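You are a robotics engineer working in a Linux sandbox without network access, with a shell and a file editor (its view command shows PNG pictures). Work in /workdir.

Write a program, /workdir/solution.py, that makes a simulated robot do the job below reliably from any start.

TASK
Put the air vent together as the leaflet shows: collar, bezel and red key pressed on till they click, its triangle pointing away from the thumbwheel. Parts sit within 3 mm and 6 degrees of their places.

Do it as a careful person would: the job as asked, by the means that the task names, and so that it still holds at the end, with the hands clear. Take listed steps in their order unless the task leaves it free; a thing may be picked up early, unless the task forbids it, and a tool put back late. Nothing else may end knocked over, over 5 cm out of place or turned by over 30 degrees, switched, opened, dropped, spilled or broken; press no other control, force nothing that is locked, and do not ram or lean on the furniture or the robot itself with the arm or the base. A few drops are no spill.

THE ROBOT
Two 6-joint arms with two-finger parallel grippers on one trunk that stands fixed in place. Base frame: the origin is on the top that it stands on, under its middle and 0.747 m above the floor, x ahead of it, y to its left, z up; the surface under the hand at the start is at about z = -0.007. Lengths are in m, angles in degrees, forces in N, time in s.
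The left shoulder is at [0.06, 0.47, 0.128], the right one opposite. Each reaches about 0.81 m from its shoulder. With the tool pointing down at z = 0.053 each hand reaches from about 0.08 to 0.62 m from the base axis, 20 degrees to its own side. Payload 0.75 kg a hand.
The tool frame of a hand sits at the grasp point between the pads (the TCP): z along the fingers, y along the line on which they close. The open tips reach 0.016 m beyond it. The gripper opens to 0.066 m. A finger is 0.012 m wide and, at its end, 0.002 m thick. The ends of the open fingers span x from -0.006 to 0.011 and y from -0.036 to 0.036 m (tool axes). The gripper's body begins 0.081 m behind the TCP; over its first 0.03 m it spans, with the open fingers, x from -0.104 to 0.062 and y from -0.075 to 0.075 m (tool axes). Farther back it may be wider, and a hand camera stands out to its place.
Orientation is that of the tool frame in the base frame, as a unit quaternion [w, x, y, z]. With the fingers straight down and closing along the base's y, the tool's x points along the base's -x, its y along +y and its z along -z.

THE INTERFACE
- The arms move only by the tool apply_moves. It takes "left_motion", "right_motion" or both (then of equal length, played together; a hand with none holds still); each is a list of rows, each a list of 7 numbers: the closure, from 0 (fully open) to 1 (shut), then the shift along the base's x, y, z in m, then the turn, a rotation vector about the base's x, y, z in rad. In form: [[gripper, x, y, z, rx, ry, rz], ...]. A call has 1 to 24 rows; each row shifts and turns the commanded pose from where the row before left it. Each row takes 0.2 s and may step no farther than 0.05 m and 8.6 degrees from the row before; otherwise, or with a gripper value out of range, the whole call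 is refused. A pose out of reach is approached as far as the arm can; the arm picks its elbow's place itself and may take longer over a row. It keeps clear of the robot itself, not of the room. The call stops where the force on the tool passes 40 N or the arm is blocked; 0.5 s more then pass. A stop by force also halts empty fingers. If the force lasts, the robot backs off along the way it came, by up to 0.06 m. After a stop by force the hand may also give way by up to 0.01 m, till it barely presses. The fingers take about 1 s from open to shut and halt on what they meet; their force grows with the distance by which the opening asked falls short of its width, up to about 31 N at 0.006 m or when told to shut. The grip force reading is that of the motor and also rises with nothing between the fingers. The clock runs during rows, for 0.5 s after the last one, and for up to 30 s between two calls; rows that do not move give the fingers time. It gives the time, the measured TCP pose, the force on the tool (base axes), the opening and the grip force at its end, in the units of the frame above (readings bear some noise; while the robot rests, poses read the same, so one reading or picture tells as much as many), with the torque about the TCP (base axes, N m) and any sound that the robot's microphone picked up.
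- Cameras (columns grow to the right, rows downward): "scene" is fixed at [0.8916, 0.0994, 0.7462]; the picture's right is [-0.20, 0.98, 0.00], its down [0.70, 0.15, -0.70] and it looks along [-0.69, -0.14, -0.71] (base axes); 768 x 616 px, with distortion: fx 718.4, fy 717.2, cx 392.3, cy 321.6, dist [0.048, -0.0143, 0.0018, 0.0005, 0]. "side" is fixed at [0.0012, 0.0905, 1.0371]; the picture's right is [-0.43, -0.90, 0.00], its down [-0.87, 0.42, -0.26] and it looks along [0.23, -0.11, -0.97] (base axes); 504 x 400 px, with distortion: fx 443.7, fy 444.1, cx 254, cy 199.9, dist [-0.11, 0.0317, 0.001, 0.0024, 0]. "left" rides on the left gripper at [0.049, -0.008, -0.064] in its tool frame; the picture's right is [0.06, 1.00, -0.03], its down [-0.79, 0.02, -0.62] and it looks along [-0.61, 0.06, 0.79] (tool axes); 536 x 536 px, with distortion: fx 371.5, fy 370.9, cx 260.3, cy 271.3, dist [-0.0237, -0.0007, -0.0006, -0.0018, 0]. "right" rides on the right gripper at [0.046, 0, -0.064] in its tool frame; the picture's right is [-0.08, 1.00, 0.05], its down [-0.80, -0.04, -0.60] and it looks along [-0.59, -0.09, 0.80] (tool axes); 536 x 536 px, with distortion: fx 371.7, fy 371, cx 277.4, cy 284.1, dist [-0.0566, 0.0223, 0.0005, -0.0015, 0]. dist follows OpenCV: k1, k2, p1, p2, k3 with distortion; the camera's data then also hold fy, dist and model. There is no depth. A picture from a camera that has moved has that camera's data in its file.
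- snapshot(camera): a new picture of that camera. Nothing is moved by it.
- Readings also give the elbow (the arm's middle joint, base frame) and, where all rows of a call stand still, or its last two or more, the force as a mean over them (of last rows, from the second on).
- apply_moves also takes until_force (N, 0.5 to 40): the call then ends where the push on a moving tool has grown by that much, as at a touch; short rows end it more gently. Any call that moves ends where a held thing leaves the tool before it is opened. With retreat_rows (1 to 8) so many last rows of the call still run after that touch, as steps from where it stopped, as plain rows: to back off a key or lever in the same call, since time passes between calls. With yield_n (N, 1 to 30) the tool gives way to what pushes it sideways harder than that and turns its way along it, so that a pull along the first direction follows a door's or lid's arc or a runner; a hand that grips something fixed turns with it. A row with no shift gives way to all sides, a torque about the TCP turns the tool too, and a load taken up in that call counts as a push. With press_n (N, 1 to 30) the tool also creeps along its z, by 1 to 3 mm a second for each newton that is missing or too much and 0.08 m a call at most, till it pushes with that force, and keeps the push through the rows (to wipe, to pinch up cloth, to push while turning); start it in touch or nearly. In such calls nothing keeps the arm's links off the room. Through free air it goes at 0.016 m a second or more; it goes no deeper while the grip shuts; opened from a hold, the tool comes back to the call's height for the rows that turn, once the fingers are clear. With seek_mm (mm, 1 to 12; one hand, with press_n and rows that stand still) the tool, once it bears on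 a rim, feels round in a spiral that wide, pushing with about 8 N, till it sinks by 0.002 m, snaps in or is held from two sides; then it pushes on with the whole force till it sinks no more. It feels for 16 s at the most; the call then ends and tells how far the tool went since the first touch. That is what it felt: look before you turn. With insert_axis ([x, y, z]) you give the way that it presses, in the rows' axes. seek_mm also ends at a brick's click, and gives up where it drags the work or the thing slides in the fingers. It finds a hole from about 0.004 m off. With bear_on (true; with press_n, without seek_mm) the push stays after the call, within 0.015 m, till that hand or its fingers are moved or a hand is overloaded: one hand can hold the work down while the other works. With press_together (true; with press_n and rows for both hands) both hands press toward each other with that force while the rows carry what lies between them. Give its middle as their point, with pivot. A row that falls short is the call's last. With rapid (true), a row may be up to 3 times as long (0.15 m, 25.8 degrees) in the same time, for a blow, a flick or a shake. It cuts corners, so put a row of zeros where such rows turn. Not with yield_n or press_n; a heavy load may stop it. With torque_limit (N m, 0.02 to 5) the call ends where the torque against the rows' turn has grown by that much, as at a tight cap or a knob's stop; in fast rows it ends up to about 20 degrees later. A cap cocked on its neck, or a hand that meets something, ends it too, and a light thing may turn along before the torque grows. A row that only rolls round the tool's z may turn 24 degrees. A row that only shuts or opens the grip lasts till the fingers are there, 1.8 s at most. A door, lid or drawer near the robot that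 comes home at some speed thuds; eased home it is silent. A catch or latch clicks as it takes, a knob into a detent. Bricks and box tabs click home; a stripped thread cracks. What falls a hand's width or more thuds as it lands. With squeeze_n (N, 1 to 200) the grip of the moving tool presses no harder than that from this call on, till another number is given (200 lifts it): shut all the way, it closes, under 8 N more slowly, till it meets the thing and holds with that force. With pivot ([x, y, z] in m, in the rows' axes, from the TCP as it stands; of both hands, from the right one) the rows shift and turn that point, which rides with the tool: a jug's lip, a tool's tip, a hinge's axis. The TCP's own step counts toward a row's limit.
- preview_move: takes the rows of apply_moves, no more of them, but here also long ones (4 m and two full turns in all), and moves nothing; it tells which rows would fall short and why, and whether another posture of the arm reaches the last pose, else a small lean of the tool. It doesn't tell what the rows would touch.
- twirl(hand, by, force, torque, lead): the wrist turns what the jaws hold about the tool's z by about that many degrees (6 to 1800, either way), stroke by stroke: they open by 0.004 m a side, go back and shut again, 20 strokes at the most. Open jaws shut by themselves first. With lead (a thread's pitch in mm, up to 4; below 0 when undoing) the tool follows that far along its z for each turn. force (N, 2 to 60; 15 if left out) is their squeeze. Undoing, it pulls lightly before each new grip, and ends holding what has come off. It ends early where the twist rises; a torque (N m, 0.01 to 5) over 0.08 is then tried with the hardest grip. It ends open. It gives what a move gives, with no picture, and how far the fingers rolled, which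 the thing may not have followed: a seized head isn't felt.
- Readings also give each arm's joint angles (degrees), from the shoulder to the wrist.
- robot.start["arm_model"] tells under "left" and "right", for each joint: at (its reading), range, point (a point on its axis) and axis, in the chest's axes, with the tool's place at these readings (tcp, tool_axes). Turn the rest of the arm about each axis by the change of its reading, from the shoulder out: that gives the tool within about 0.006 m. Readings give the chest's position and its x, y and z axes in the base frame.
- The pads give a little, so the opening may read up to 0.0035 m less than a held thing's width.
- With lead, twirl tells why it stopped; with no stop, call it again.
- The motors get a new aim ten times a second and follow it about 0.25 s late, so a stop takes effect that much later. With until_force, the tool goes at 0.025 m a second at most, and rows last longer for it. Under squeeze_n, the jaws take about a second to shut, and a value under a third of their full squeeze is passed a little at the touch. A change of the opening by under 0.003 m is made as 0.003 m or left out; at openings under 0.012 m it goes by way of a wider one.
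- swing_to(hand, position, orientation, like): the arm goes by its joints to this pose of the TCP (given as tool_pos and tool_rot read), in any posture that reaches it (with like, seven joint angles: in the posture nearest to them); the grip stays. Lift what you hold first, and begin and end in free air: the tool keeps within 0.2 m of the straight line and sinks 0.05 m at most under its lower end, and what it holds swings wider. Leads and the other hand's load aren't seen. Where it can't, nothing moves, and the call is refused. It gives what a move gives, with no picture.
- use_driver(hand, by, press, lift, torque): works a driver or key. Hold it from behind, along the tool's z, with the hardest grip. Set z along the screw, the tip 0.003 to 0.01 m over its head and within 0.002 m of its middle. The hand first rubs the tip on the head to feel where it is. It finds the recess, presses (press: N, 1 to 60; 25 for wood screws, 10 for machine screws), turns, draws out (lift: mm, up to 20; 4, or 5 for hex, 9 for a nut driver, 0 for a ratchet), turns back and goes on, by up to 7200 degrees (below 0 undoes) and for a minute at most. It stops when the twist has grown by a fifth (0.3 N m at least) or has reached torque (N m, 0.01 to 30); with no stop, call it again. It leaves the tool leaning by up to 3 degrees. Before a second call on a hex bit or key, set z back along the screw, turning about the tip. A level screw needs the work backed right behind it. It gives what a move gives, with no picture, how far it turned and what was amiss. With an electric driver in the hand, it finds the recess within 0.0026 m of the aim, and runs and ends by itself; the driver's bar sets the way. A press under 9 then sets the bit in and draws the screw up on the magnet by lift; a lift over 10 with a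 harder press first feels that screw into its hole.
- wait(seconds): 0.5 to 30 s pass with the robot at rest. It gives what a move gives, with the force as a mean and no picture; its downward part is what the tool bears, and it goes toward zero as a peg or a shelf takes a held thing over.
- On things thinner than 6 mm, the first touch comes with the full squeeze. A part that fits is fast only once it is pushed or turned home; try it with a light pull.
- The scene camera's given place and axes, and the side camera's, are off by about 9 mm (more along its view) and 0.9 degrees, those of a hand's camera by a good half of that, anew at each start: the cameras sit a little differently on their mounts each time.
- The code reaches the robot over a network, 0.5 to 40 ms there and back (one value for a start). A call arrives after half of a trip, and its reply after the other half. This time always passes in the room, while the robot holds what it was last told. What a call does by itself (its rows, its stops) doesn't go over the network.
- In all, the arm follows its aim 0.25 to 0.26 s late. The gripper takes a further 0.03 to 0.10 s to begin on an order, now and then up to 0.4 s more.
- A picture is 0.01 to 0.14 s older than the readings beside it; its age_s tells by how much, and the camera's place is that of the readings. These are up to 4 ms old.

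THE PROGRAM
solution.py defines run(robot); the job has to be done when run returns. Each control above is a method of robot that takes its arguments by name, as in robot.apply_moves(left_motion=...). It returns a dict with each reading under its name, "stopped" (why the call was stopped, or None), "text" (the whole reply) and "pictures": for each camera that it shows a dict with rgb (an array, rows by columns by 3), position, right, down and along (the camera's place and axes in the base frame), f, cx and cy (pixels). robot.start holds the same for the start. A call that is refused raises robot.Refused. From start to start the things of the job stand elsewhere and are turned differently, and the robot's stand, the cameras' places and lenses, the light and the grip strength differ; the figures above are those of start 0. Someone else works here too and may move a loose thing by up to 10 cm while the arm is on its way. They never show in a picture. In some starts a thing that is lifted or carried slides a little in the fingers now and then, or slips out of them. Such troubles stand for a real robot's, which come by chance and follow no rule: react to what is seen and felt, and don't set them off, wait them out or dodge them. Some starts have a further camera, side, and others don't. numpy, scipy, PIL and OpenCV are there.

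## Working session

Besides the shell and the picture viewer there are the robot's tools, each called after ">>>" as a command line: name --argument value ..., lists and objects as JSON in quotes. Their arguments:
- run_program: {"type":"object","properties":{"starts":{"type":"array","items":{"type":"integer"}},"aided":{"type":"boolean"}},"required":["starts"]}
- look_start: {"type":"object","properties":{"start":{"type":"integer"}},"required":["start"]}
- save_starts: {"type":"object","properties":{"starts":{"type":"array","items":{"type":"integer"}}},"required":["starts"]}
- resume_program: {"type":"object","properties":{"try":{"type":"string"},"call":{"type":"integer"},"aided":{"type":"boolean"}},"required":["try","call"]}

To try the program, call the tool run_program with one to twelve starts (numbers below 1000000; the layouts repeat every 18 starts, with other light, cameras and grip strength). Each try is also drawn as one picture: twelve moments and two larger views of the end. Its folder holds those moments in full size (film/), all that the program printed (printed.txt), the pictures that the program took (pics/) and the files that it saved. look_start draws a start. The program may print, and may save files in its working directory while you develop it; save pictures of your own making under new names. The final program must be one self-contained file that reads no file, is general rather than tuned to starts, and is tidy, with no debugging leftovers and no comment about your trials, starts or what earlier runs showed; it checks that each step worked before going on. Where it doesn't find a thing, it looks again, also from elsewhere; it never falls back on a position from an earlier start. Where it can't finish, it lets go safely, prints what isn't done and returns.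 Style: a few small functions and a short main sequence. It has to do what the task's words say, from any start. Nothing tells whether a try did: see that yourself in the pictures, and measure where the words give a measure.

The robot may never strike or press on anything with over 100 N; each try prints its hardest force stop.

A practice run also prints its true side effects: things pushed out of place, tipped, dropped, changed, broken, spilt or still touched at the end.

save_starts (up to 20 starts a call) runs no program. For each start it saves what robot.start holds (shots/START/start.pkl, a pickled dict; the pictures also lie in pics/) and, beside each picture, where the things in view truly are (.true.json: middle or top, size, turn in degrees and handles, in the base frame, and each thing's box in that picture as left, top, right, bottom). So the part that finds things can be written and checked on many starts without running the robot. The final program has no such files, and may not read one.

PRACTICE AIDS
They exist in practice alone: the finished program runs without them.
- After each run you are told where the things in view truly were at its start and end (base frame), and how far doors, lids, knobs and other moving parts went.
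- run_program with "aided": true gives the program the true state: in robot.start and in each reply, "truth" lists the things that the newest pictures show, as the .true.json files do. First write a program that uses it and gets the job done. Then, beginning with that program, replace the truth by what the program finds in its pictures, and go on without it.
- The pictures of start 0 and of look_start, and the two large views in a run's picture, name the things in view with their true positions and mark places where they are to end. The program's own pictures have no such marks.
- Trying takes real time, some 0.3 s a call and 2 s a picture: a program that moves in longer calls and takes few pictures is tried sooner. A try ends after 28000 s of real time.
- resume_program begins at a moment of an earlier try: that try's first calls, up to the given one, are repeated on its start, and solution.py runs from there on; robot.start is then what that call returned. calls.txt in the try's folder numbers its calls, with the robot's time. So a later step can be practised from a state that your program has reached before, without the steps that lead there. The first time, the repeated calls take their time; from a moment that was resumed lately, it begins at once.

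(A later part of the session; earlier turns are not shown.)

```bash
cd /workdir && cat src/h_find.py src/g_bench.py
```

```text
# ---------------------------------------------------------------- finding the things, and calibrating

OVERVIEWS = ((92, 250), (70, 260), (48, 250), (26, 220))
CLOSER_VIEWS = ((80, 130, 230, 30), (35, 130, 230, 30), (84, 350, 190, 15), (98, 300, 190, 15), (62, 420, 220, 12),
                (44, 400, 220, 12), (22, 380, 260, 12), (112, 220))
# The ways in which things lie on the table, the usual one first, and the heights at which a dropped part may lie.
LIES = {
    "housing": [pose((0, 0, 8))],
    "vane": [pose((0, 0, 2), roll=90)], "slat": [pose((0, 0, 2), roll=90)], "tabbed slat": [pose((0, 0, 3), roll=94)],
    "thumbwheel": [pose((0, 0, 17)), pose((0, 0, 14.4), pitch=56)],
    "key": [pose(), pose((0, 0, 13), pitch=180)]
    + [pose((0, 0, 10.5 if by % 180 else 12), pitch=90) @ pose(yaw=by) for by in (0, 90, 180, 270)],
}
LEDGES = (0, 10, 32, 52, 80)


def survey(bench, perches):
    """Pictures of the table from both hands."""
    views = []
    for arm in bench.arms:
        bench.park(bench.other(arm))
        arm.closure = 0.0
        for numbers in perches:
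            bench.travel(arm, perch(arm, *numbers))
            views.append((arm, arm.joints, bench.look(arm)))
    return views


def posed(shots):
    for arm, joints, view in shots:
        view.pose = arm.chain.forward(joints + arm.offsets)[0] @ arm.mount
    return [view for _, _, view in shots]


def fixed_views(bench):
    """Pictures from the room's cameras, whose poses are corrected on the housing once that is known."""
    for arm in bench.arms:
        bench.park(arm)
    views = [bench.picture(name) for name in ("scene", "side") if name in bench.robot.start["pictures"]]
    return bench.aligned(views) if bench.housing else views


def search(views, shape, height, spread, yaws):
    """The poses at which one or other of these pictures seems to show a shape."""
    hints = sorted((hint for view in views for hint in sweep(view, shape, height, yaws)[:2]), key=lambda h: -h[0])
    for _, view, rough in hints[:7]:
        rough = fit([view], shape, rough, spread, count=1).pose
        for T in [rough @ pose(yaw=by) for by in range(0, 360 if np.ptp(yaws) > 180 else 1, 30)]:
            found = polish([view], shape, T, T, spread)
            if found.score > 0.68:
                yield found.pose


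def support(views, shape, T, others):
    """How well the pictures together bear out that a shape stands at T."""
    checks = [polish([view], shape, T, T, doubt(2, 0.5), others) for view in views]
    return sum(f.count * max(f.score - 0.55, 0) for f in checks)


def calibrate(bench, housing):
    """Looks at the housing from all round, to learn the joints' offsets, the cameras' mounts and the parts' size."""
    mounts, sightings = [arm.mount for arm in bench.arms], []
    given = np.r_[np.zeros(24), housing[:2, 3], 0, yaw_of(housing), 1]
    loose = np.r_[np.tile([.02, .01, .01, .05, .03, .05, 5, 5, 5, .006, .006, .006], 2), 30, 30, 8, 3, .05]

    def misses(x):
        seen = [gap(bench.arms[k].chain.forward(joints + x[12 * k:][:6])[0] @ moved(mounts[k], x[12 * k + 6:][:6])
                    @ stretched(sight, x[28]), pose(x[24:27], x[27])) for k, joints, sight in sightings]
        return np.r_[np.ravel(np.array(seen) * [2, 2, 2, 300, 300, 300]), (x - given) / loose]

    def adopt(x):
        x = least_squares(misses, x, x_scale=loose, loss="soft_l1", ftol=1e-4).x
        for k, arm in enumerate(bench.arms):
            arm.offsets, arm.mount = x[12 * k:][:6], moved(mounts[k], x[12 * k + 6:][:6])
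        return x

    x = given.copy()
    for k, arm in enumerate(bench.arms):
        bench.park(bench.other(arm))
        views = []
        for angles in ((0, -12), (0, 15), (-70, 25), (-140, 35), (-90, -10), (90, -10), (140, 35), (70, 25)):
            T = first_free(bench, arm, (vantage(arm, x[24:27] + [0, 0, 18], distance, *angles, lean)
                                        for distance in (225, 280) for lean in range(0, 45, 5)))
            if T is None:
                continue
            bench.travel(arm, T)
            view, spread = bench.look(arm), doubt(15, 3) if len(views) < 4 else doubt(6, 1.5)
            found = fit([view], SHAPES["housing"].scaled(x[28]), pose(x[24:27], x[27]), spread)
            if found.score > 0.68:
                views.append(view)
                sightings.append((k, arm.joints, stretched(inv(view.pose) @ found.pose, 1 / x[28])))
                x = adopt(x)
        if len(views) < 4:
            raise Trouble("the housing was not seen well enough to calibrate on")
        for view in views:
            view.mask[:] = 1
        found = max((fit_mount(view, arm.mount, arm.width) for view in views), key=lambda f: f.score)
        if found.score > 0.7:
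            given[12 * k + 6:][:3], loose[12 * k + 6:][:3] = gap(mounts[k], found.pose)[:3], 0.1
            x = adopt(x)
    bench.scale, bench.table = x[28], x[26] - 8 * x[28]
    bench.housing = Thing("housing", bench.scale)
    bench.housing.put(pose(x[24:27], x[27]))
    bench.things.append(bench.housing)


def candidates(bench, thing, views, height):
    """Poses at which a thing may lie this high over the table, each with a weight that favours its usual lie."""
    yaws = range(-130, -45, 6) if thing.kind == "leaflet" else range(0, 360, 9)
    tilt = 5 if height else 0.5
    spread = doubt((6, 6, 1.5 + tilt), (tilt, tilt, 4)) if bench.housing else doubt(15, 3)
    for n, lie in enumerate(stretched(lie, bench.scale) for lie in LIES.get(thing.kind, [pose()])):
        for T in search(views, bench.loaded(thing).at(lie), bench.table + height * bench.scale, spread, yaws):
            if thing.kind not in BLADES or bench.room(thing, T @ lie).min() > 2:  # any wall's edge looks like a blade
                yield T @ lie, 1 if n else 2


def locate(bench, thing, views=None):
    """Looks for a thing in the given pictures and, while in doubt, in more from elsewhere. Tells if it was found."""
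    shape, seen, found = bench.loaded(thing), [], []
    most, enough = 0, 200 if thing.kind in BLADES else 55
    for look in (lambda: views or posed(survey(bench, OVERVIEWS)), lambda: posed(survey(bench, CLOSER_VIEWS)),
                 lambda: fixed_views(bench)):
        new = look()
        seen += new
        for height in LEDGES if thing.tried and thing.kind not in BLADES else LEDGES[:1]:
            found += candidates(bench, thing, new, height)
            for T, weight in found:
                weight *= support(seen, shape, T, bench.around(thing, T))
                if weight > most:
                    most = weight
                    thing.put(T)
            if most > 2 * enough:
                return True
    return most > enough


def likeliest_tabs(views, poses):
    """Sorts the slats' poses by how much the brightness changes along their middles, as a tab makes it do."""
    points = np.array([(x, y, z) for y in (-3, 0, 3) for z in (9, 12, 15) for x in range(-24, 25, 3)])
    changes = np.zeros(len(poses))
    for view in views:
        pixels = np.vstack([view.project(apply(inv(view.pose) @ T, points)) for T in poses])
        if view.usable(pixels).all():
            brightness = np.log(read(view.red_blue, pixels[None]).sum(2) + 30).reshape(len(poses), 9, -1)
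            changes += np.abs(np.diff(brightness)).sum((1, 2))
    return [poses[i] for i in np.argsort(-changes)]


def take_stock(bench):
    """Finds the housing, calibrates on it, and finds everything else."""
    shots, housing = survey(bench, OVERVIEWS), Thing("housing", 1)
    if not locate(bench, housing, posed(shots)):
        raise Trouble("the housing was not found")
    calibrate(bench, housing.pose)
    views = posed(shots)
    for kind in ("leaflet", "vane stand", "slat stand", "collar", "bezel", "key", "thumbwheel"):
        thing = Thing(kind, 1 if kind == "leaflet" else bench.scale, pose((0, 0, -500)))
        bench.things += [thing] + [Thing(kind.split()[0], bench.scale, pose((0, y, 28 - PIN_DEPTH)), thing)
                                   for y in {"vane stand": VANE_RACK, "slat stand": SLAT_RACK}.get(kind, ())]
        if not locate(bench, thing, views):
            raise Trouble(f"the {kind} was not found")
    slats = [t for t in bench.things if t.kind == "slat"]
    for slat, T in zip(slats, likeliest_tabs(views, [t.pose for t in slats])):
        slat.place = slat.slot.place = inv(slat.base.pose) @ T
    slats[0].kind, slats[0].shape = "tabbed slat", SHAPES["tabbed slat"].scaled(bench.scale)
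    fixed_views(bench)


# ---------------------------------------------------------------- what is known about the bench

class Spot:
    """A pose on a thing, in a hand or, with no base, in the room."""

    def __init__(self, place, base=None):
        self.place, self.base = place, base

    @property
    def pose(self):
        return self.base.pose @ self.place if self.base else self.place

    @property
    def upright(self):
        return self.pose[2, 2] > 0.75

    def put(self, T, base=None):
        self.place, self.base = inv(base.pose) @ T if base else T, base


class Thing(Spot):
    """A shape at a spot. A part remembers its slot in its stand, and the moves that were begun with it."""

    def __init__(self, kind, scale, place=np.eye(4), base=None):
        super().__init__(stretched(place, scale), base)
        self.kind, self.shape, self.tried = kind, SHAPES[kind].scaled(scale), []
        self.slot = base and Spot(self.place, base)


class Bench:
    """The arms and the things, with the size of the parts and the height of the table at this start."""

    def __init__(self, robot):
        self.robot, self.sounds = robot, []
        self.arms = [Arm(robot, side, self.sounds) for side in ("left", "right")]
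        self.scale, self.table, self.things, self.housing, self.cameras = 1.0, 0.0, [], None, {}

    @property
    def latches(self):
        """How many more latches were heard to take during this step than to come undone."""
        return len(self.sounds) - 2 * self.sounds.count("pop")

    @property
    def clicked(self):
        return any(sound != "pop" for sound in self.sounds)

    def other(self, arm):
        return self.arms[arm is self.arms[0]]

    def loaded(self, thing):
        """The shape of a thing with all that it bears."""
        load = [t.shape.at(t.place) for t in self.things if t.base is thing]
        return union([thing.shape] + load) if load else thing.shape

    def around(self, thing, T):
        """The shape of everything else that is near a thing when it stands at T."""
        return union(t.shape.at(t.pose) for t in self.things if thing not in (t, t.base) and apart(t.pose, T)[0] < 250)

    def room(self, thing, T):
        """How far each edge point of a thing at T would be from all other things."""
        return (self.around(thing, T) + ROBOT).distance(apply(T, thing.shape.edges()[0][::3]))

    def picture(self, camera):
        reply = self.robot.snapshot(camera=camera)
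        self.sounds += latch_sounds(reply)
        view = View(reply["pictures"][camera])
        view.camera, view.pose = camera, self.cameras.get(camera, view.pose)
        for arm in self.arms:
            hide_fingers(view, arm.pose, arm.width)
        return view

    def look(self, arm):
        self.cameras[arm.side] = arm.pose @ arm.mount
        return self.picture(arm.side)

    def aligned(self, views):
        """Those pictures that show the vent, with their cameras' poses corrected on it."""
        vent, good = self.housing, []
        for view in views:
            spread = doubt(2.5, 0.5) if view.camera in self.cameras else doubt(18, 0.9)
            found = fit([view], self.loaded(vent), vent.pose, spread, self.around(vent, vent.pose))
            if found.score > 0.5:
                view.pose = self.cameras[view.camera] = vent.pose @ inv(found.pose) @ view.pose
                good.append(view)
        return good

    def update(self, thing, views, spread, least=0.55):
        """Refits a thing near where it is thought to be, and tells whether it is there."""
        found = fit(views, self.loaded(thing), thing.pose, spread, self.around(thing, thing.pose))
        if found.score > least:
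            thing.put(found.pose, thing.base)
        return found.score > least

    def obstacles(self, *ignored):
        return (union(t.shape.at(t.pose) for t in self.things if t not in ignored and t.base not in self.arms)
                + ROBOT + box(900, 900, (-50, self.table), "table"))

    def travel(self, arm, target):
        """Lifts the hand, swings it over clear of everything, and lowers it to the target."""
        blocks = self.obstacles() + GRIPPER.at(self.other(arm).pose)
        points = np.vstack([GRIPPER.edges()[0][::6], TIP[:3, 3]]
                           + [apply(t.place, t.shape.edges()[0][::8]) for t in self.things if t.base is arm])
        rise, fall = (climb(arm, T, self.table + 150) for T in (arm.pose, target))
        tucked = [np.r_[ends[-1][0], np.radians([-10, 105, 0, 85]), ends[-1][5]] for ends in (rise, fall)]
        ways = [spaced([rise[-1], *via, fall[-1]]) for via in ([], [np.mean(tucked, axis=0)], tucked)]
        way = max(ways, key=lambda w: min(25, *(blocks.distance(apply(arm.chain.forward(q)[0], points)).min() for q in w)))
        arm.follow(rise + way[1:-1] + fall[::-1])

    def park(self, arm):
        if apart(arm.pose, perch(arm, 26, 220))[0] > 30:
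            self.travel(arm, perch(arm, 26, 220))


def reaches(arm, T, bend=27):
    """Whether the arm can put the tool there with its elbow bent by this much and room left in every joint."""
    joints = arm.chain.inverse(T)
    return (bend < np.degrees(joints[2]) < 150 and np.degrees(joints[4]) > 15
            and np.all((joints > arm.chain.ranges[:, 0] + 0.08) & (joints < arm.chain.ranges[:, 1] - 0.08)))


def climb(arm, T, height):
    """The joints on the way straight up from a pose, to this height or as far as the arm gets."""
    poses = [raised(T, by) for by in np.arange(0, max(height - T[2, 3], 1), 20)]
    return [arm.chain.inverse(P) for P in poses[:1] + list(itertools.takewhile(lambda P: reaches(arm, P), poses[1:]))]


def spaced(path):
    return path[:1] + [q for a, b in zip(path, path[1:]) for q in np.linspace(a, b, int(np.abs(b - a).max() / .13) + 2)[1:]]


def perch(arm, turn, out, height=280, pitch=15):
    """A pose high over the table, turned this far inward about the arm's shoulder."""
    return pose((*arm.chain.points[1][:2], 0), turn * arm.chain.senses[0]) @ pose((out, 0, height), 0, pitch) @ DOWN


def vantage(arm, spot, distance, yaw=0, pitch=0, lean=0):
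    """A pose from which the hand's camera sees a spot; the angles count from the arm's own line to it."""
    bearing = np.degrees(np.arctan2(*(spot - arm.chain.points[1])[1::-1]))
    return (pose(spot, bearing, -lean) @ pose(yaw=yaw, pitch=pitch) @ DOWN
            @ pose(distance * np.array([0.45, 0, -0.89]) - arm.mount[:3, 3]))


def first_free(bench, arm, poses):
    """The first of these poses that the arm reaches, well clear of everything, or None."""
    blocks, points = bench.obstacles(), np.vstack([GRIPPER.edges()[0][::6], finger(1, 66, 0), finger(-1, 66, 0)])
    return next((T for T in poses if reaches(arm, T, 40) and blocks.distance(apply(T, points)).min() > 35), None)
```

```bash
cd /workdir && cat src/i_work.py src/j_handle.py
```

```text
# ---------------------------------------------------------------- planning a move

# Where the fingertips may go on a part, closing along that pose's y, and the part's width there.
GRIPS = {
    "vane": [(pose((0, 0, -4)), 3.2)],
    "slat": [(pose((x, 0, 0)), 4) for x in (-28, 28)],
    "tabbed slat": [(pose((0, 0, 6)), 8)],
    "collar": [(pose((8, y, 20)), 5) for y in (-38.5, 38.5)],
    "thumbwheel": [(pose((0, 0, 8.5), 90), 12)],
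    "bezel": [(pose((18, y, 5.5)), 7.8) for y in (39.9, -39.9)],
    "key": [(pose((0, 0, 4)), 21), (pose((0, 0, 4), 90), 24)],
}
BY_THE_EDGES = pose((0, -3, -3.3), roll=-90), 28
# How a part goes in: shifts and angles (yaw, pitch, roll) counted from its seat and, once it is guided, a sideways
# push in N. The fits are closer than the arms are steady, so one end or corner goes in first and is laid against its
# wall, which then guides the rest.
HOOK = [((2.5, 4, 20), (0, 2.7, -6), None), ((2.5, 4, 8.5), (0, 2.7, -6), None),
        ((-0.5, -0.2, 8.8), (0, 2.7, -6), (-1.5, -1.5)), ((-0.6, -0.2, 6), (0, 1.35, -6), (-2.5, -2)),
        ((-0.8, -0.2, 4), (0, 0, -6), (-2, -2.5))]
DIP = [((2, 0, 32), (0, -8, 0), None), ((2, 0, 15), (0, -8, 0), None), ((-2.5, 0, 14), (0, -8, 0), (-1.5, 0)),
       ((-1, 0, 8), (0, 0, 0), (-1.5, 0)), ((-0.5, 0, 0.3), (0, 0, 0), (0, 0)), ((1, 0, 0.5), (0, 0, 0), (1.2, 0))]
GATES = {
    "vane": [((0, 0, 26), (20, 0, 0), None), ((0, 0, 11), (20, 0, 0), None), ((0.5, 0, 10), (0, 0, 0), (0.3, 0)),
             ((1, 0, 0.3), (0, 0, 0), (0.3, 0))],
    "collar": HOOK + [((-0.8, -0.5, 2), (0, 0, -3), (-1, -2.5)), ((-0.8, -0.8, 0.5), (0, 0, 0), (-0.5, -1)),
                      ((0, 0, 0), (0, 0, 0), (0, 0))],
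    "slat": DIP,
    "tabbed slat": DIP,
    "thumbwheel": [((0, 0, 25), (0, 0, 0), None), ((0, 0, 14), (0, 14, 0), None), ((1.5, 0, 6), (0, 14, 0), (1.2, 0)),
                   ((1, 0, 0.5), (0, 0, 0), (0.8, 0))],
    "bezel": HOOK + [((0.8, -0.2, 4), (0, 0, -6), (2, -1)), ((0.8, -0.5, 2), (0, 0, -3), (1.5, -2.5)),
                     ((0.8, -0.8, 0.5), (0, 0, 0), (1, -1)), ((0, 0, 0), (0, 0, 0), (0, 0))],
    "key": [((2, 2, 14), (0, 12, -12), None), ((2, 2, 3.3), (0, 12, -12), None),
            ((-0.5, -0.5, 2.8), (0, 12, -12), (-1.2, -1)), ((-0.5, -0.5, 0.5), (0, 0, 0), (-1.2, -1)),
            ((0, 0, 0.3), (0, 0, 0), (0, 0))],
}
# The tool's pose is given in the part's frame, and so is the half turn by which it goes in the other way round.
Move = collections.namedtuple("Move", "cost arm tool width turn spot")


def gates(bench, part, spot, side):
    """The part's poses and pushes on its way into a spot, with one side or the other going first."""
    if not (spot.base and spot.upright):
        return [(raised(spot.pose, 16), None), (raised(spot.pose, 8), None), (spot.pose, np.zeros(3))]
    return [(spot.pose @ pose(np.multiply(shift, [1, side, 1]) * bench.scale, *np.multiply(angles, [side, 1, side])),
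             push and spot.pose[:3, :2] @ np.multiply(push, [1, side])) for shift, angles, push in GATES[part.kind]]


def strain(arm, T, width, blocks):
    """How awkward it is to have the hand there; infinite where it can't be done."""
    if not reaches(arm, T):
        return np.inf
    fingers = np.vstack([finger(side, width + 2, back) for side in (-1, 1) for back in (0, 5, 10, 18, 28, 40, 55)])
    near, far = (blocks.distance(apply(T, points)).min() for points in (fingers, GRIPPER.edges()[0][::6]))
    _, _, elbow, _, _, wrist = np.degrees(arm.chain.inverse(T))
    faults = [(4 - near) / 3, 6 * (near < 0.2), (30 - far) / 8, (55 - elbow) / 10, (elbow - 142) / 4,
              (abs(wrist) - 140) / 15]
    return np.maximum(faults, 0).sum() if far > 6 else np.inf


def best_move(bench, part, start, spot, grips=None):
    """The easiest way for one hand to take a part from a pose to a spot. Grips that were tried count as harder."""
    blocks, best = bench.obstacles(part), Move(np.inf, *[None] * 5)
    way = [T for side in (1, -1) for T, push in gates(bench, part, spot, side) if push is None] + [spot.pose]
    turns = [pose(yaw=by) for by in ((0,) if part.kind in ONE_WAY else (0, 180))]
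    for pitch, arm, (grip, width), flip, turn in itertools.product(
            (0, 12, -12, 24, -24, 36, -36), bench.arms, grips or GRIPS[part.kind], (0, 180), turns):
        tool = stretched(grip, bench.scale) @ pose((0, 0, abs(pitch) / 24), flip, pitch) @ DOWN @ inv(TIP)
        cost = abs(pitch) / 20 + (pitch < 0) * 0.2 + sum(m.arm is arm and np.allclose(m.tool, tool) for m in part.tried)
        for poses in ([T @ turn for T in way + [raised(way[0], 20)]], [start, raised(start, 35)]):
            if cost < best.cost:
                cost += max(strain(arm, T @ tool, width * bench.scale, blocks) for T in poses)
        if cost < best.cost:
            best = Move(cost, arm, tool, width * bench.scale, turn, spot)
    return best


def bare_spots(bench, part):
    """Spots between the arms where a new picture shows nothing but the table."""
    blocks, reach = bench.obstacles(part), norm(part.shape.edges()[0][:, :2], axis=1).max() + 16
    middles = np.array(list(itertools.product(range(75, 450, 25), range(-120, 121, 30), [bench.table])))
    disc = np.array([(x, y, 0) for x in range(-8, 9) for y in range(-8, 9) if np.hypot(x, y) <= 8]) * reach / 8
    plain = np.zeros(len(middles), bool)
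    for view in fixed_views(bench):
        pixels = view.project(apply(inv(view.pose), middles[:, None] + disc))
        colours = np.log(read(view.red_blue, pixels) + 15) @ TO_FEATURES
        plain |= (np.abs(colours - np.median(colours, (0, 1))) < (0.55, 0.18)).all((1, 2))
    lie = stretched(LIES.get(part.kind, [pose()])[0], bench.scale)
    return [Spot(pose(middle, yaw) @ lie) for middle in middles[plain] for yaw in (0, 90)
            if blocks.distance(middle + disc + [0, 0, 5]).min() > 4]


def free_slots(bench, part):
    """The empty slots of the vent that would take this vane or slat for a while."""
    slots = [Spot(stretched(seat, bench.scale), bench.housing) for kind, seat in STEPS if kind in part.kind]
    return [slot for slot in slots if all(apart(slot.pose, t.pose)[0] > 8 for t in bench.things)]


def next_move(bench, part, seat):
    """The move that takes a part to its seat or, where that is too far, to a spot where the other hand takes over."""
    best = best_move(bench, part, part.pose, seat)
    if best.cost > 4.5:
        for spot in (free_slots if part.kind in BLADES else bare_spots)(bench, part):
            first = best_move(bench, part, part.pose, spot)
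            cost = first.cost + 2 + (first.cost + 2 < best.cost and best_move(bench, part, spot.pose, seat).cost)
            best = first._replace(cost=cost) if cost < best.cost else best
    return best


def rolling_moves(bench, part):
    """Moves that set a fallen wheel or key down where it is, turned as far toward upright as a hand can lean."""
    points, up = apply(part.pose, part.shape.edges()[0]), part.pose[:3, 2]
    for axis in [unit(np.cross(up, [0, 0, 1]))] if up[2] > -0.9 else [*part.pose[:3, :2].T, *-part.pose[:3, :2].T]:
        turn = np.r_[0, 0, 0, axis * min(np.arccos(up[2].clip(-1)), np.radians(75))]
        middle = pose((points.min(0) + points.max(0)) / 2, np.degrees(np.arctan2(-axis[0], axis[1])))
        grip = stretched(inv(part.pose) @ moved(middle, -turn / 2) @ pose((0, 0, -2)), 1 / bench.scale)
        for yaw in range(0, 360, 60):
            roll = middle @ pose(yaw=yaw) @ inv(middle) @ moved(middle, turn) @ inv(middle)
            spot = Spot(raised(roll @ part.pose, points[:, 2].min() - apply(roll, points)[:, 2].min()))
            yield best_move(bench, part, part.pose, spot, [(grip, np.ptp(points @ axis) / bench.scale)])


def hanging_moves(bench, part):
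    """Moves that lay a fallen vane or slat flat into its slot in the stand, where it swings upright."""
    for yaw in (0, 180):
        spot = Spot(part.slot.place @ pose(yaw=yaw, roll=90), part.slot.base)
        yield best_move(bench, part, part.pose, spot, [BY_THE_EDGES])


# ---------------------------------------------------------------- handling a part

# Half the length and half the width of what a part rests on.
BEARINGS = {"vane": (38, 0), "slat": (70, 0), "tabbed slat": (70, 0), "thumbwheel": (14, 0), "collar": (90, 41),
            "bezel": (90, 41), "key": (12, 10)}
# Where the parts that click on are pressed. A frame only rocks unless both its ends are pressed.
PRESS_POINTS = {"collar": [(-84, 0, 36), (84, 0, 36)], "bezel": [(-84, 0, 14), (84, 0, 14)], "key": [(0, 0, 13)]}


def misfit(part, spot):
    """How far the part's worst end or corner is from its rest. It has play sideways, and can hardly be too low."""
    points = np.array([(x, y, 0) for x in (-1, 1) for y in (-1, 1)]) * [*BEARINGS[part.kind], 0]
    off = apply(part.pose, points) - apply(spot.pose, points)
    return max(off[:, 2].max(), (np.abs(off) * [0.7, 0.7, 0.5]).max())


def holds(move):
    return max(move.width / 2 - 0.6, move.width - 5) < move.arm.width < move.width + 3.2


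def sight(bench, arm, part):
    """Refits a part on the table, or the stand that bears it, in a picture from this hand, if it is there."""
    shift, turn = (6, 3) if part.base else (12, 8)
    return bench.update(part.base or part, [bench.look(arm)], doubt((shift, shift, 1.5), (0.4, 0.4, turn)), 0.45)


def pass_on_tab(bench, rack):
    """Takes the next likeliest slat for the tabbed one."""
    slats = [t for t in bench.things if t.base is rack]
    for slat, T in zip(slats, np.roll([t.place for t in slats], -1, axis=0)):
        slat.place = slat.slot.place = T


def pick(bench, part, move):
    """Grips a part and lifts it. Gives the spot where it was."""
    arm = move.arm
    if not arm:
        raise Trouble(f"neither hand can get at the {part.kind}")
    bench.park(bench.other(arm))
    arm.closure = 1 - (move.width + (7 if part.base is bench.housing else 11)) / 66
    bench.travel(arm, raised(part.pose @ move.tool, 35))
    if part.base is not bench.housing and not sight(bench, arm, part):
        raise Trouble(f"the {part.kind} is not where it was")
    part.tried.append(move)
    arm.glide(raised(part.pose @ move.tool, 18), 1.5)
    arm.glide(part.pose @ move.tool)
    origin, slide = Spot(part.place @ move.turn, part.base), to_step(inv(arm.pose) @ part.pose @ move.tool)
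    arm.open_to(0)
    if not holds(move):
        if part.kind == "tabbed slat" and part.base is part.slot.base and 1 < arm.width < 5:
            pass_on_tab(bench, part.base)
        raise Trouble(f"the fingers did not close on the {part.kind}")
    part.put(arm.pose @ from_step(slide * [1, 0, 1, 0, 1, 0]) @ inv(move.tool) @ move.turn, arm)
    arm.rise(24)
    return origin


def observe(bench, arm, part):
    """Brings a free hand to where it sees a part from the side. From the arm's own line only the vanes show that."""
    yaws = (0,) if part.kind == "vane" else (24, 16, 8, 0)
    T = first_free(bench, arm, (vantage(arm, part.pose[:3, 3] - [0, 0, 12], 310, -yaw * arm.chain.senses[0], pitch)
                                for pitch in (-28, -20, -12) for yaw in yaws))
    if T is not None and apart(arm.pose, T)[0] > 30:
        arm.closure = 0.0
        bench.travel(arm, T)


def watch(bench, part, move):
    """Refits the part in the hand, since it may have slid."""
    arm = move.arm
    views = [bench.look(arm)] + bench.aligned([bench.look(bench.other(arm)), bench.picture("scene")])
    spread = doubt((1.5, 0.6, 2.5), (3, 6, 0.8), arm.pose, gap(arm.pose @ TIP, part.pose)[:3])
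    if not (holds(move) and bench.update(part, views, spread, 0.25)):
        raise Trouble(f"the {part.kind} is not in the hand")


def place(bench, part, move, spot, side):
    """Tries to bring the part in the hand into a spot, and tells whether it went in."""
    arm, entry = move.arm, gates(bench, part, spot, side)[0][0]
    try:
        bench.travel(arm, raised(entry, 12) @ inv(part.place))
        if spot.base is bench.housing:
            observe(bench, bench.other(arm), part)
        elif spot.base:
            sight(bench, arm, spot)
        watch(bench, part, move)
        for n, (T, force) in enumerate(gates(bench, part, spot, side)):
            if not bench.clicked:
                push = None if force is None else np.r_[force, np.cross(gap(arm.pose, part.pose)[:3], force)]
                arm.glide(T @ inv(part.place), 0.8 if n == 1 else 1.3, push)
        arm.relax()
        watch(bench, part, move)
    except Trouble:
        if not holds(move):
            raise
        arm.relax()
        return bench.clicked
    return bench.clicked or misfit(part, spot) < 4


def carry(bench, part, move):
    """Takes a part to its spot, or back to where it was if it won't go in. Gives the spot where it was let go of."""
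    arm, spot, origin = move.arm, move.spot, pick(bench, part, move)
    near = np.sign(move.tool[1, 3]) if part.kind == "bezel" else 1  # its far side would give way in the shallow grip
    for side in (near, near, -near, near):
        if place(bench, part, move, spot, side):
            break
        arm.rise(20)
    else:
        spot = origin
        place(bench, part, move, spot, 1)
    part.put(spot.pose, spot.base)
    arm.open_to(arm.width + 8)
    arm.rise(20)
    return spot


def vent_views(bench):
    return bench.aligned([bench.look(arm) for arm in bench.arms] + [bench.picture("scene")])


def inspect(bench, part, spot):
    """Makes sure that a part which has been let go of on the vent has stayed in its spot."""
    if not bench.update(part, vent_views(bench), doubt((1.5, 1.5, 2.5), 2), 0.35) or misfit(part, spot) > 2.6:
        raise Trouble(f"the {part.kind} does not sit right")
    part.put(spot.pose, spot.base)


def tipped(bench, slat):
    views, poses = vent_views(bench), [slat.pose @ pose(roll=by) for by in (0, 45, -45, 80, -80)]
    fits = [polish(views, slat.shape, T, T, doubt(1, (4, 1, 1), T), bench.around(slat, T)) for T in poses]
    return np.argmax([f.score for f in fits]) > 0


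def pinch(bench, T, move):
    """Closes the fingers beside the tab of a slat that belongs at T, which stands it upright."""
    arm, tool = move.arm, T @ pose((28, 0, -9)) @ move.tool
    bench.park(bench.other(arm))
    arm.closure = 1 - 24 * bench.scale / 66
    bench.travel(arm, raised(tool, 35))
    for height in (18, 0):
        arm.glide(raised(tool, height), 1.5)
    for width in (5, 12):
        arm.open_to(width)
    arm.rise(24)


def straighten(bench, slat):
    """Rights the tabbed slat if it has been knocked: the others swing back by themselves."""
    move = slat.tried[-1]
    for _ in range(3):
        if not tipped(bench, slat):
            return
        pinch(bench, slat.pose @ move.turn, move)
        observe(bench, bench.other(move.arm), slat)
    print("The tabbed slat may still be leaning.")


def pressing_pose(bench, arm, point, lean):
    """The shut fingertips on a point of the vent, with the hand leaning away from the other one."""
    yaw = yaw_of(bench.housing.pose) + 180 * (apply(inv(bench.housing.pose), arm.chain.points[1])[0] < 0)
    return pose(point, yaw, lean) @ DOWN @ inv(TIP)


def press(bench, part):
    """Presses on a part, a little harder each time, till a latch is heard."""
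    points = sorted(apply(part.pose, np.array(PRESS_POINTS[part.kind]) * bench.scale), key=lambda p: -p[1])
    arms = bench.arms if points[1:] else [min(bench.arms, key=lambda arm: norm(arm.chain.points[1] - points[0]))]
    heard = len(bench.sounds)
    for arm in bench.arms:
        bench.park(arm)
    for arm, point in zip(arms, points):
        arm.closure, T = 1.0, pressing_pose(bench, arm, point, 15 if points[1:] else 0)
        bench.travel(arm, raised(T, 22))
        for height in (10, 3):
            arm.glide(raised(T, height), 1.2)
    rests = [(arm, arm.joints + arm.sag(arm.joints)) for arm in arms]
    for force, (arm, rest) in itertools.product(range(4, 34, 4), rests):
        if not bench.sounds[heard:] and norm(arm.force) < 31:
            arm.send([rest - arm.chain.forward(rest)[1][2] * force / STIFFNESS] * 3)
    for arm, rest in rests:
        arm.send([rest] * 2)
    for arm in arms:
        arm.rise(12)


def latch(bench, part):
    """Presses a part on, if it is one that clicks, and then whatever was heard to come undone meanwhile."""
    stack = [t for t in bench.things if t.kind in PRESS_POINTS and t.base is bench.housing]
    if part in stack and not bench.clicked:
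        press(bench, part)
    for top in stack[1:] or stack:
        if "pop" in bench.sounds and bench.latches < (part in stack):
            press(bench, top)
    if bench.latches < (part in stack):
        raise Trouble("a latch has come undone" if "pop" in bench.sounds else f"the {part.kind} did not click")
```

```bash
cd /workdir && cat src/a_geom.py src/b_model.py src/b_parts.py src/c_vision.py
```

```text
"""Puts the air vent together: vanes, collar, slats, thumbwheel, bezel, red key.

Every thing is a model made of boxes whose edges are fitted to the pictures. The hands are steered by what their own
cameras see, since the arms' readings are too rough for the fits. Lengths are in mm, poses are 4 x 4 matrices.
"""
import collections
import itertools
import re

import cv2
import numpy as np
from numpy.linalg import inv, norm
from scipy.optimize import least_squares
from scipy.spatial.transform import Rotation


# ---------------------------------------------------------------- poses

def pose(at=(0, 0, 0), yaw=0.0, pitch=0.0, roll=0.0):
    T = np.eye(4)
    T[:3, :3] = Rotation.from_euler("ZYX", [yaw, pitch, roll], degrees=True).as_matrix()
    T[:3, 3] = at
    return T


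def from_step(step):
    """The pose for a shift and a rotation vector (rad)."""
    T = np.eye(4)
    T[:3, :3] = Rotation.from_rotvec(step[3:]).as_matrix()
    T[:3, 3] = step[:3]
    return T


def to_step(T):
    return np.r_[T[:3, 3], Rotation.from_matrix(T[:3, :3]).as_rotvec()]


def gap(start, end):
    """Shift and rotation vector from one pose to another, in the axes in which both are given."""
    return np.r_[end[:3, 3] - start[:3, 3], Rotation.from_matrix(end[:3, :3] @ start[:3, :3].T).as_rotvec()]


def moved(T, step):
    out = from_step(np.r_[0, 0, 0, step[3:]]) @ T
    out[:3, 3] = T[:3, 3] + step[:3]
    return out


def raised(T, by):
    return pose((0, 0, by)) @ T


def stretched(T, by):
    return pose(T[:3, 3] * (by - 1)) @ T


def apart(one, other):
    """The distance and the angle (degrees) between two poses."""
    step = gap(one, other)
    return norm(step[:3]), np.degrees(norm(step[3:]))


def apply(T, points):
    return np.asarray(points) @ T[:3, :3].T + T[:3, 3]


def yaw_of(T):
    return np.degrees(np.arctan2(T[1, 0], T[0, 0]))


def unit(v):
    return v / (norm(v, axis=-1, keepdims=True) + 1e-9)


# ---------------------------------------------------------------- shapes

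# Rough (red, blue) values of a material's top faces and of its side faces.
PAINTS = {"table": ((60, 120), (60, 120)), "wood": ((200, 125), (120, 60)), "black": ((48, 55), (9, 9)),
          "grey": ((125, 140), (48, 55)), "chrome": ((180, 190), (70, 85)), "white": ((235, 235), (140, 135)),
          "shaded": ((165, 160), (140, 135)), "red": ((220, 45), (150, 20))}
SHADES = np.log(np.array(list(PAINTS.values()), float) + 15)


class Shape:
    """A union of boxes, each with a pose, half sizes and a paint."""

    def __init__(self, boxes=()):
        self.boxes = list(boxes)
        self.poses = np.array([b[0] for b in self.boxes], np.float32).reshape(-1, 4, 4)
        self.halves = np.array([b[1] for b in self.boxes], np.float32).reshape(-1, 3)
        self.paints = np.array([list(PAINTS).index(b[2]) for b in self.boxes], int)
        self._edges = None

    def __add__(self, other):
        return Shape(self.boxes + other.boxes)

    def at(self, T):
        return Shape((T @ B, half, paint) for B, half, paint in self.boxes)

    def scaled(self, by):
        return Shape((stretched(B, by), half * by, paint) for B, half, paint in self.boxes)

    def local(self, points):
        """The points in every box's own axes: boxes by points by 3."""
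        return (np.float32(points)[None] - self.poses[:, None, :3, 3]) @ self.poses[:, :3, :3]

    def distance(self, points):
        return norm(np.maximum(np.abs(self.local(points)) - self.halves[:, None], 0), axis=2).min(0)

    def paint_at(self, points):
        inside = (np.abs(self.local(points)) < self.halves[:, None]).all(2)
        return np.where(inside.any(0), self.paints[inside.argmax(0)], 0)

    def edges(self):
        """Points on the creases and paint borders, their directions, and weights that are low where shadows lie."""
        if self._edges is None:
            spacing = np.clip(self.halves.max() / 15, 1.5, 3.5)
            found = []
            for B, half, _ in self.boxes:
                for k, a, b in itertools.product(range(3), (-1, 1), (-1, 1)):
                    (along, u, v), size = np.roll(B[:3, :3].T, -k, 0), np.roll(half, -k)
                    n = int(round(2 * size[0] / spacing))
                    middle = B[:3, 3] + a * size[1] * u + b * size[2] * v
                    found += [(middle + size[0] * ((2 * i + 1) / n - 1) * along, along, u, v) for i in range(n)]
            points, along, u, v = np.array(found).transpose(1, 0, 2)
            around = np.sort([self.paint_at(points + a * u + b * v) for a in (-.3, .3) for b in (-.3, .3)], axis=0)
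            solid = (around > 0).sum(0)
            keep = (solid % 2 == 1) | ((solid == 2) & (around[2] != around[3]))
            shaded = (solid == 3) | (points[:, 2] < points[:, 2].min() + 0.1)
            self._edges = points[keep], along[keep], np.where(shaded, 0.25, 1)[keep]
        return self._edges

    def cast(self, eye, rays, up, shrink=0.0):
        """How far along each ray it meets the shape, and the shade there (the table's where it misses)."""
        start = self.local([eye])
        slope = 1 / (np.float32(rays)[None] @ self.poses[:, :3, :3] + np.float32(1e-9))
        middle, reach = -start * slope, np.abs(slope) * (self.halves[:, None] - shrink)
        near, far = middle - reach, middle + reach
        enter = np.maximum(np.maximum(near[..., 0], near[..., 1]), near[..., 2])
        enter[(enter > np.minimum(np.minimum(far[..., 0], far[..., 1]), far[..., 2])) | (enter < 0)] = np.inf
        hit, each = enter.argmin(0), np.arange(len(rays))
        upright = np.abs(self.poses[hit, :3, near[hit, each].argmax(1)] @ up) < 0.5
        return enter[hit, each], SHADES[np.where(enter[hit, each] < np.inf, self.paints[hit], 0), upright.astype(int)]


def box(xs, ys, zs, paint):
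    """A box from three ranges; a single number stands for minus to plus that much."""
    spans = np.array([(-s, s) if np.isscalar(s) else sorted(s) for s in (xs, ys, zs)], float)
    return Shape([(pose(spans.mean(1)), (spans[:, 1] - spans[:, 0]) / 2, paint)])


def union(shapes):
    return Shape(b for shape in shapes for b in shape.boxes)


def twice(shape):
    return shape + shape.at(pose(yaw=180))


def frame(outer, inner, zs, paint):
    return twice(box(outer[0], (inner[1], outer[1]), zs, paint) + box((inner[0], outer[0]), inner[1], zs, paint))


def comb(half, ys, zs, notches, paint):
    """A wall along x with notches in its top."""
    ends = [-half] + [x + side * 3.4 for x in notches for side in (-1, 1)] + [half]
    teeth = [box(ends[i:i + 2], ys, (zs[1] - 6, zs[1]), paint) for i in range(0, len(ends), 2)]
    return union(teeth) + box(half, ys, (zs[0], zs[1] - 6), paint)


def drum(half, radius, sides, paint):
    """A cylinder along x."""
    plank = box(half, radius * np.tan(np.pi / sides), radius, paint)
    return union(plank.at(pose(roll=360 * i / sides)) for i in range(sides // 2))

# ---------------------------------------------------------------- the things, at their nominal size

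ACROSS = pose(yaw=90)
VANE_SLOTS, SLAT_SLOTS = (-69, -43, -17, 9, 35), (-27, -9, 9, 27)
VANE_RACK, SLAT_RACK = (-64, -32, 0, 32, 64), (-45, -15, 15, 45)
PIN_DEPTH = 3.3  # of a pin's axis under the top of the wall that bears it


def stand(half, length, notches):
    return (twice(comb(length, (half - 5, half), (0, 28), notches, "white"))
            + box(length, half - 5, (0, 3.3), "shaded")).at(ACROSS)


SKIRT = frame((92.8, 43.8), (90, 41), (0, 7.6), "grey")
SLAT = (box(66, 2, (8.7, 10.7), "chrome") + box(66, 1.5, (-17.3, 8.7), "black") + twice(box((66, 72), 2, 2, "black")))
SHAPES = {
    "housing": union(comb(90, (36 * s, 41 * s), (0, 36), VANE_SLOTS, "black") for s in (-1, 1))
    + box((-90, -85), 36, (0, 36), "black") + box((51, 90), 36, (0, 36), "black") + box(118, 66, (-8, 0), "wood")
    + twice(union(box(xs, ys, (0, 15), "wood")
                  for xs, ys in (((90, 102.6), 24.8), ((42, 78), (41, 53.6)), ((-42, -78), (41, 53.6))))),
    "vane stand": stand(41, 80, VANE_RACK),
    "slat stand": stand(73, 61, SLAT_RACK),
    "vane": box(35, 1.6, (-17.3, 10.7), "grey") + twice(box((35, 40), 2, 2, "grey")),
    "slat": SLAT,
    "tabbed slat": box(14.4, 4, (5, 16.7), "chrome") + SLAT,
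    "collar": twice(box(90, (36, 41), (5, 36), "grey")) + SKIRT
    + union(comb(36, (-x - 5, -x), (5, 36), notches, "grey").at(ACROSS)
            for x, notches in ((-90, SLAT_SLOTS), (51, SLAT_SLOTS), (56, (-14,)), (85, (-14,)))),
    "thumbwheel": drum(6, 17, 24, "black") + drum(11, 4.5, 8, "black") + box(16, 2, 2, "black"),
    "bezel": frame((90, 41), (85, 36), (5, 14), "chrome") + frame((92.8, 43.8), (90, 41), (0, 7.6), "chrome")
    + box((51, 61), 36, (5, 14), "chrome") + box((61, 85), (5.6, 36), (5, 14), "chrome")
    + box((64.2, 81.8), (14.7, 29.3), (14, 19), "black"),
    "key": union(box(6.5, (3, 4.6), (12.4, 13), "white").at(pose((0, -1.5, 0), yaw)) for yaw in (60, 180, 300))
    + box(12, 10.5, (5, 12.9), "red") + frame((12, 10.5), (9, 7.5), (0, 5), "red"),
    "leaflet": box(210, (0, 3), (0, 303), "white").at(pose(roll=-30)),
}
BLADES = ("vane", "slat", "tabbed slat")
ONE_WAY = ("housing", "collar", "bezel", "key")  # the others are alike from both ends
# The leaflet's steps: each part with its seat on the housing.
STEPS = ([("vane", pose((x, 0, 32.7), 90)) for x in VANE_SLOTS] + [("collar", pose((0, 0, 31)))]
         + [("tabbed slat" if y == -9 else "slat", pose((-17, y, 63.7))) for y in (-9, -27, 9, 27)]
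         + [("thumbwheel", pose((73, -14, 63.7))), ("bezel", pose((0, 0, 62.2))), ("key", pose((73, 22, 76.3)))])

# ---------------------------------------------------------------- fitting shapes to pictures

TO_FEATURES = np.array([[0.5, 0.7], [0.5, -0.7]], np.float32)  # log (red, blue) to brightness and warmth


class View:
    """A picture freed of distortion, with its camera's pose and a mask of the pixels that can be used."""

    def __init__(self, picture):
        self.focal = np.array([picture["f"], picture.get("fy", picture["f"])])
        self.centre = np.array([picture["cx"], picture["cy"]])
        K = np.array([[self.focal[0], 0, self.centre[0]], [0, self.focal[1], self.centre[1]], [0, 0, 1]])
        lens, rgb = np.array(picture.get("dist", np.zeros(5)), float), np.ascontiguousarray(picture["rgb"], np.uint8)
        self.rgb = cv2.undistort(rgb, K, lens)
        filled = cv2.undistort(np.full(rgb.shape[:2], 255, np.uint8), K, lens) // 255
        self.mask = cv2.erode(filled, np.ones((7, 7)), borderValue=0)
        self.pose = pose(1000 * np.array(picture["position"]))
        axes = np.column_stack([picture[k] for k in ("right", "down", "along")])
        self.pose[:3, :3] = Rotation.from_matrix(axes).as_matrix()
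        self.red_blue = cv2.GaussianBlur(np.float32(self.rgb[..., ::2]), (0, 0), 0.7)
        self.step = 2 if self.pose[2, 3] < 500 else 1
        self._slopes, self._maps = None, {}

    def project(self, points):
        """Pixels of points given in the camera's frame."""
        return points[..., :2] / np.maximum(points[..., 2:], 1) * self.focal + self.centre

    def on_level(self, pixel, height):
        ray = self.pose[:3, :3] @ np.r_[(pixel - self.centre) / self.focal, 1]
        return self.pose[:3, 3] + ray * (height - self.pose[2, 3]) / min(ray[2], -1e-3)

    def usable(self, pixels):
        return read(self.mask, pixels[None], cv2.INTER_NEAREST)[0] > 0

    def edge_map(self, way, hue):
        """From 0 to 1, where an edge faces in one of 16 directions with one of 4 kinds of contrast."""
        if self._slopes is None:
            features = np.log(self.red_blue + 15) @ TO_FEATURES
            features = cv2.GaussianBlur(features, (0, 0), 0.5 * self.step)[::self.step, ::self.step]
            mask = self.mask[::self.step, ::self.step, None]
            self._slopes = [cv2.Sobel(features, -1, 1 - k, k) / 8 * mask for k in (0, 1)]
        if (way, hue) not in self._maps:
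            gx, gy = (s @ np.float32([np.cos(hue * np.pi / 4), np.sin(hue * np.pi / 4)]) for s in self._slopes)
            c, s = np.float32([np.cos(way * np.pi / 8), np.sin(way * np.pi / 8)])
            strength = np.clip((c * gx + s * gy - 1.5 * np.abs(c * gy - s * gx) - 0.01) / 0.06, 0, 1)
            self._maps[way, hue] = (cv2.dilate(strength, np.ones((3, 3))) + strength) / 2
        return self._maps[way, hue]


def read(image, pixels, how=cv2.INTER_LINEAR):
    return cv2.remap(image, np.float32(pixels[..., 0]), np.float32(pixels[..., 1]), how)


def outline(view, shape, T, others=None, most=900, whole=False):
    """The shape's edge points that should show when it stands at T, with normals, contrasts and weights."""
    to_camera = inv(view.pose) @ T
    points, along, weights = shape.edges()
    pixels = view.project(apply(to_camera, points))
    keep = np.random.default_rng(0).permutation(np.flatnonzero(view.usable(pixels) | whole))[:2 * most]
    points, pixels, weights = points[keep], pixels[keep], weights[keep]
    run = view.project(apply(to_camera, points + along[keep])) - pixels
    normals = unit(run)[:, ::-1] * [1, -1]
    scene = shape + others.at(inv(T)) if others else shape
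    eye, depth = inv(to_camera)[:3, 3], apply(to_camera, points)[:, 2:]
    aside = np.c_[normals / view.focal * depth, 0 * depth] @ to_camera[:3, :3] * 1.2
    contrast = sum(side * scene.cast(eye, points + side * aside - eye, T[2, :3])[1] for side in (1, -1)) @ TO_FEATURES
    keep = (scene.cast(eye, points - eye, T[2, :3], 0.1)[0] > 1) & (norm(contrast, axis=1) > 0.25)
    keep &= norm(run, axis=1) * depth[:, 0] / view.focal[0] > 0.35
    return points[keep], normals[keep], unit(contrast[keep]), weights[keep]


def motion(view, T, points):
    """Pixels of a shape's points, and how they move with a shift and a turn of the shape: points by 2 by 6."""
    arms = points @ T[:3, :3].T
    p = apply(inv(view.pose), arms + T[:3, 3])
    by_shift = (np.eye(2, 3) - (p[:, :2] / p[:, 2:])[..., None] * [0, 0, 1]) * (view.focal / p[:, 2:])[..., None]
    by_shift = by_shift @ view.pose[:3, :3].T
    return view.project(p), np.concatenate([by_shift, np.cross(arms[:, None], by_shift)], axis=2)


def nearest_edges(view, pixels, normals, contrasts, width):
    """For each expected edge, the offset along its normal of the likeliest real one, and its clearness (0 to 1)."""
    offsets = np.arange(-int(2 * width) - 3, int(2 * width) + 4)
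    line, side = pixels[:, None] + offsets[:, None] * normals[:, None], normals[:, None, ::-1] * [1.5, -1.5]
    profile = sum(read(view.red_blue, line + k * side) for k in (-1, 0, 1)) / 3
    slope = np.gradient(profile, axis=1) / (profile.mean(1, keepdims=True) + 15)
    slope = (slope @ TO_FEATURES * contrasts[:, None]).sum(2)
    left, mid, right = slope[:, :-2], slope[:, 1:-1], slope[:, 2:]
    peaks = (mid >= left) & (mid > right) & (mid > 0.012) & (read(view.mask, line[:, 1:-1], cv2.INTER_NEAREST) > 0)
    clear = peaks * mid / (np.abs(mid) + 0.03)
    where = offsets[1:-1] + np.clip((right - left) / (4 * mid - 2 * left - 2 * right + 1e-9), -.5, .5)
    best = np.arange(len(pixels)), (clear * np.exp(-0.5 * (where / width) ** 2)).argmax(1)
    return where[best], clear[best]


def shift_scores(view, pixels, normals, contrasts, reach):
    """How well the edges match for each shift of up to reach (columns, rows) cells of the edge maps."""
    hues = np.round(np.arctan2(contrasts[:, 1], contrasts[:, 0]) * 4 / np.pi).astype(int) % 8
    ways = (np.round(np.arctan2(normals[:, 1], normals[:, 0]) * 8 / np.pi).astype(int) + 8 * (hues // 4)) % 16
    total = np.zeros((2 * reach[1] + 1, 2 * reach[0] + 1), np.float32)
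    corners = (np.round(pixels / view.step).astype(int) - reach).tolist()
    for (x, y), way, hue in zip(corners, ways.tolist(), (hues % 4).tolist()):
        patch = view.edge_map(way, hue)[max(y, 0):max(y + len(total), 0), max(x, 0):max(x + len(total[0]), 0)]
        top, left = max(-y, 0), max(-x, 0)
        total[top:top + patch.shape[0], left:left + patch.shape[1]] += patch
    return total / max(len(pixels), 1)


def doubt(shift, turn, axes=np.eye(4), lever=(0, 0, 0)):
    """The covariance of a pose from its likely errors along and about these axes (mm, degrees)."""
    root = np.kron(np.eye(2), axes[:3, :3]) * np.r_[np.ones(3) * shift, np.radians(np.ones(3) * turn)]
    root[:3] += np.cross(root[3:].T, lever).T
    return root @ root.T


def rough_fits(view, shape, guess, spread, others, count):
    """The poses within the spread at which the shape's edges match best."""
    points, normals, contrasts, _ = outline(view, shape, guess, others, 250)
    if len(points) < 12:
        return []
    pixels, J = motion(view, guess, points)
    root = np.linalg.cholesky(spread)
    _, sizes, modes = np.linalg.svd(((J - J.mean(0)) @ root).reshape(-1, 6) / len(points) ** .5, full_matrices=False)
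    cell = max(1.5 * view.step, np.prod(sizes[:3] + 1) ** (1 / 3) / 1.5)
    grid = np.array(list(itertools.product(*[np.arange(-int(3 * s / cell), int(3 * s / cell) + 1) * cell / s
                                             for s in sizes])))
    reach = np.minimum(3 * norm(J.mean(0) @ root, axis=1) / view.step + 1, 70).astype(int)
    tries = []
    for amounts in grid[np.argsort(norm(grid, axis=1))[:min((norm(grid, axis=1) < 3).sum(), 300)]]:
        bent = motion(view, moved(guess, root @ modes.T @ amounts), points)[0]
        bent += pixels.mean(0) - bent.mean(0)
        _, score, _, peak = cv2.minMaxLoc(shift_scores(view, bent, normals, contrasts, reach))
        tries.append((score, bent + (peak - reach) * view.step))
    poses = []
    for _, wanted in sorted(tries, key=lambda t: -t[0])[:count]:
        T = guess
        for _ in range(3):
            pixels, J = motion(view, T, points)
            J, miss = J.reshape(-1, 6) / 8, (wanted - pixels).ravel() / 8
            T = moved(T, np.linalg.solve(J.T @ J + inv(spread), J.T @ miss + inv(spread) @ gap(T, guess)))
        poses.append(T)
    return poses


Fit = collections.namedtuple("Fit", "pose score count")  # score: the share of the edge points that were found


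def polish(views, shape, T, guess, spread, others=None):
    """Draws the shape's edges onto those of the pictures."""
    prior = inv(spread)
    for widths in ((3, 3, 2, 2), (1.5, 1.5, 1.2, 1.2)):
        outlines = [(view, *outline(view, shape, T, others)) for view in views]
        outlines = [o for o in outlines if len(o[1]) > 10]
        if not outlines:
            return Fit(guess, 0.0, 0)
        for width in widths:
            A, b, found, count = prior.copy(), prior @ gap(T, guess), 0, 0
            for view, points, normals, contrasts, weights in outlines:
                pixels, J = motion(view, T, points)
                miss, clear = nearest_edges(view, pixels, normals, contrasts, width)
                J = (J * normals[..., None]).sum(1)
                weighted = J.T * weights * clear / (1 + (miss / width) ** 2) ** 2 / 3
                A, b, count = A + weighted @ J, b + weighted @ miss, count + weights.sum()
                found += weights @ (np.minimum(2 * clear, 1) * np.exp(-0.5 * (miss / (0.4 + 0.5 * view.step)) ** 2))
            T = moved(T, np.linalg.solve(A, b))
    return Fit(T, found / count, count)


def fit(views, shape, guess, spread, others=None, count=2):
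    """Finds a shape near a guess. Others is what else stands in the pictures, in the base frame."""
    starts = [guess] + [T for view in views for T in rough_fits(view, shape, guess, spread, others, count)]
    return max((polish(views, shape, T, guess, spread, others) for T in starts), key=lambda f: f.score * f.count ** 0.5)


def sweep(view, shape, height, yaws, cell=130):
    """Tries a shape all over a picture, standing at this height. Gives the likeliest poses with rough scores."""
    found, reach = [], np.full(2, cell // 2 // view.step + 1)
    for pixel in itertools.product(*(np.arange(cell / 2, n - 20, cell) for n in view.mask.shape[::-1])):
        spot = view.on_level(pixel, height)
        if not (-100 < spot[0] < 750 and abs(spot[1]) < 650):
            continue
        for yaw in yaws:
            points, normals, contrasts, _ = outline(view, shape, pose(spot, yaw), most=120, whole=True)
            pixels = view.project(apply(inv(view.pose) @ pose(spot, yaw), points))
            _, score, _, peak = cv2.minMaxLoc(shift_scores(view, pixels, normals, contrasts, reach))
            found.append((score, view, pose(view.on_level(pixel + (peak - reach) * view.step, height), yaw)))
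    return sorted(found, key=lambda f: -f[0])[:4]
```

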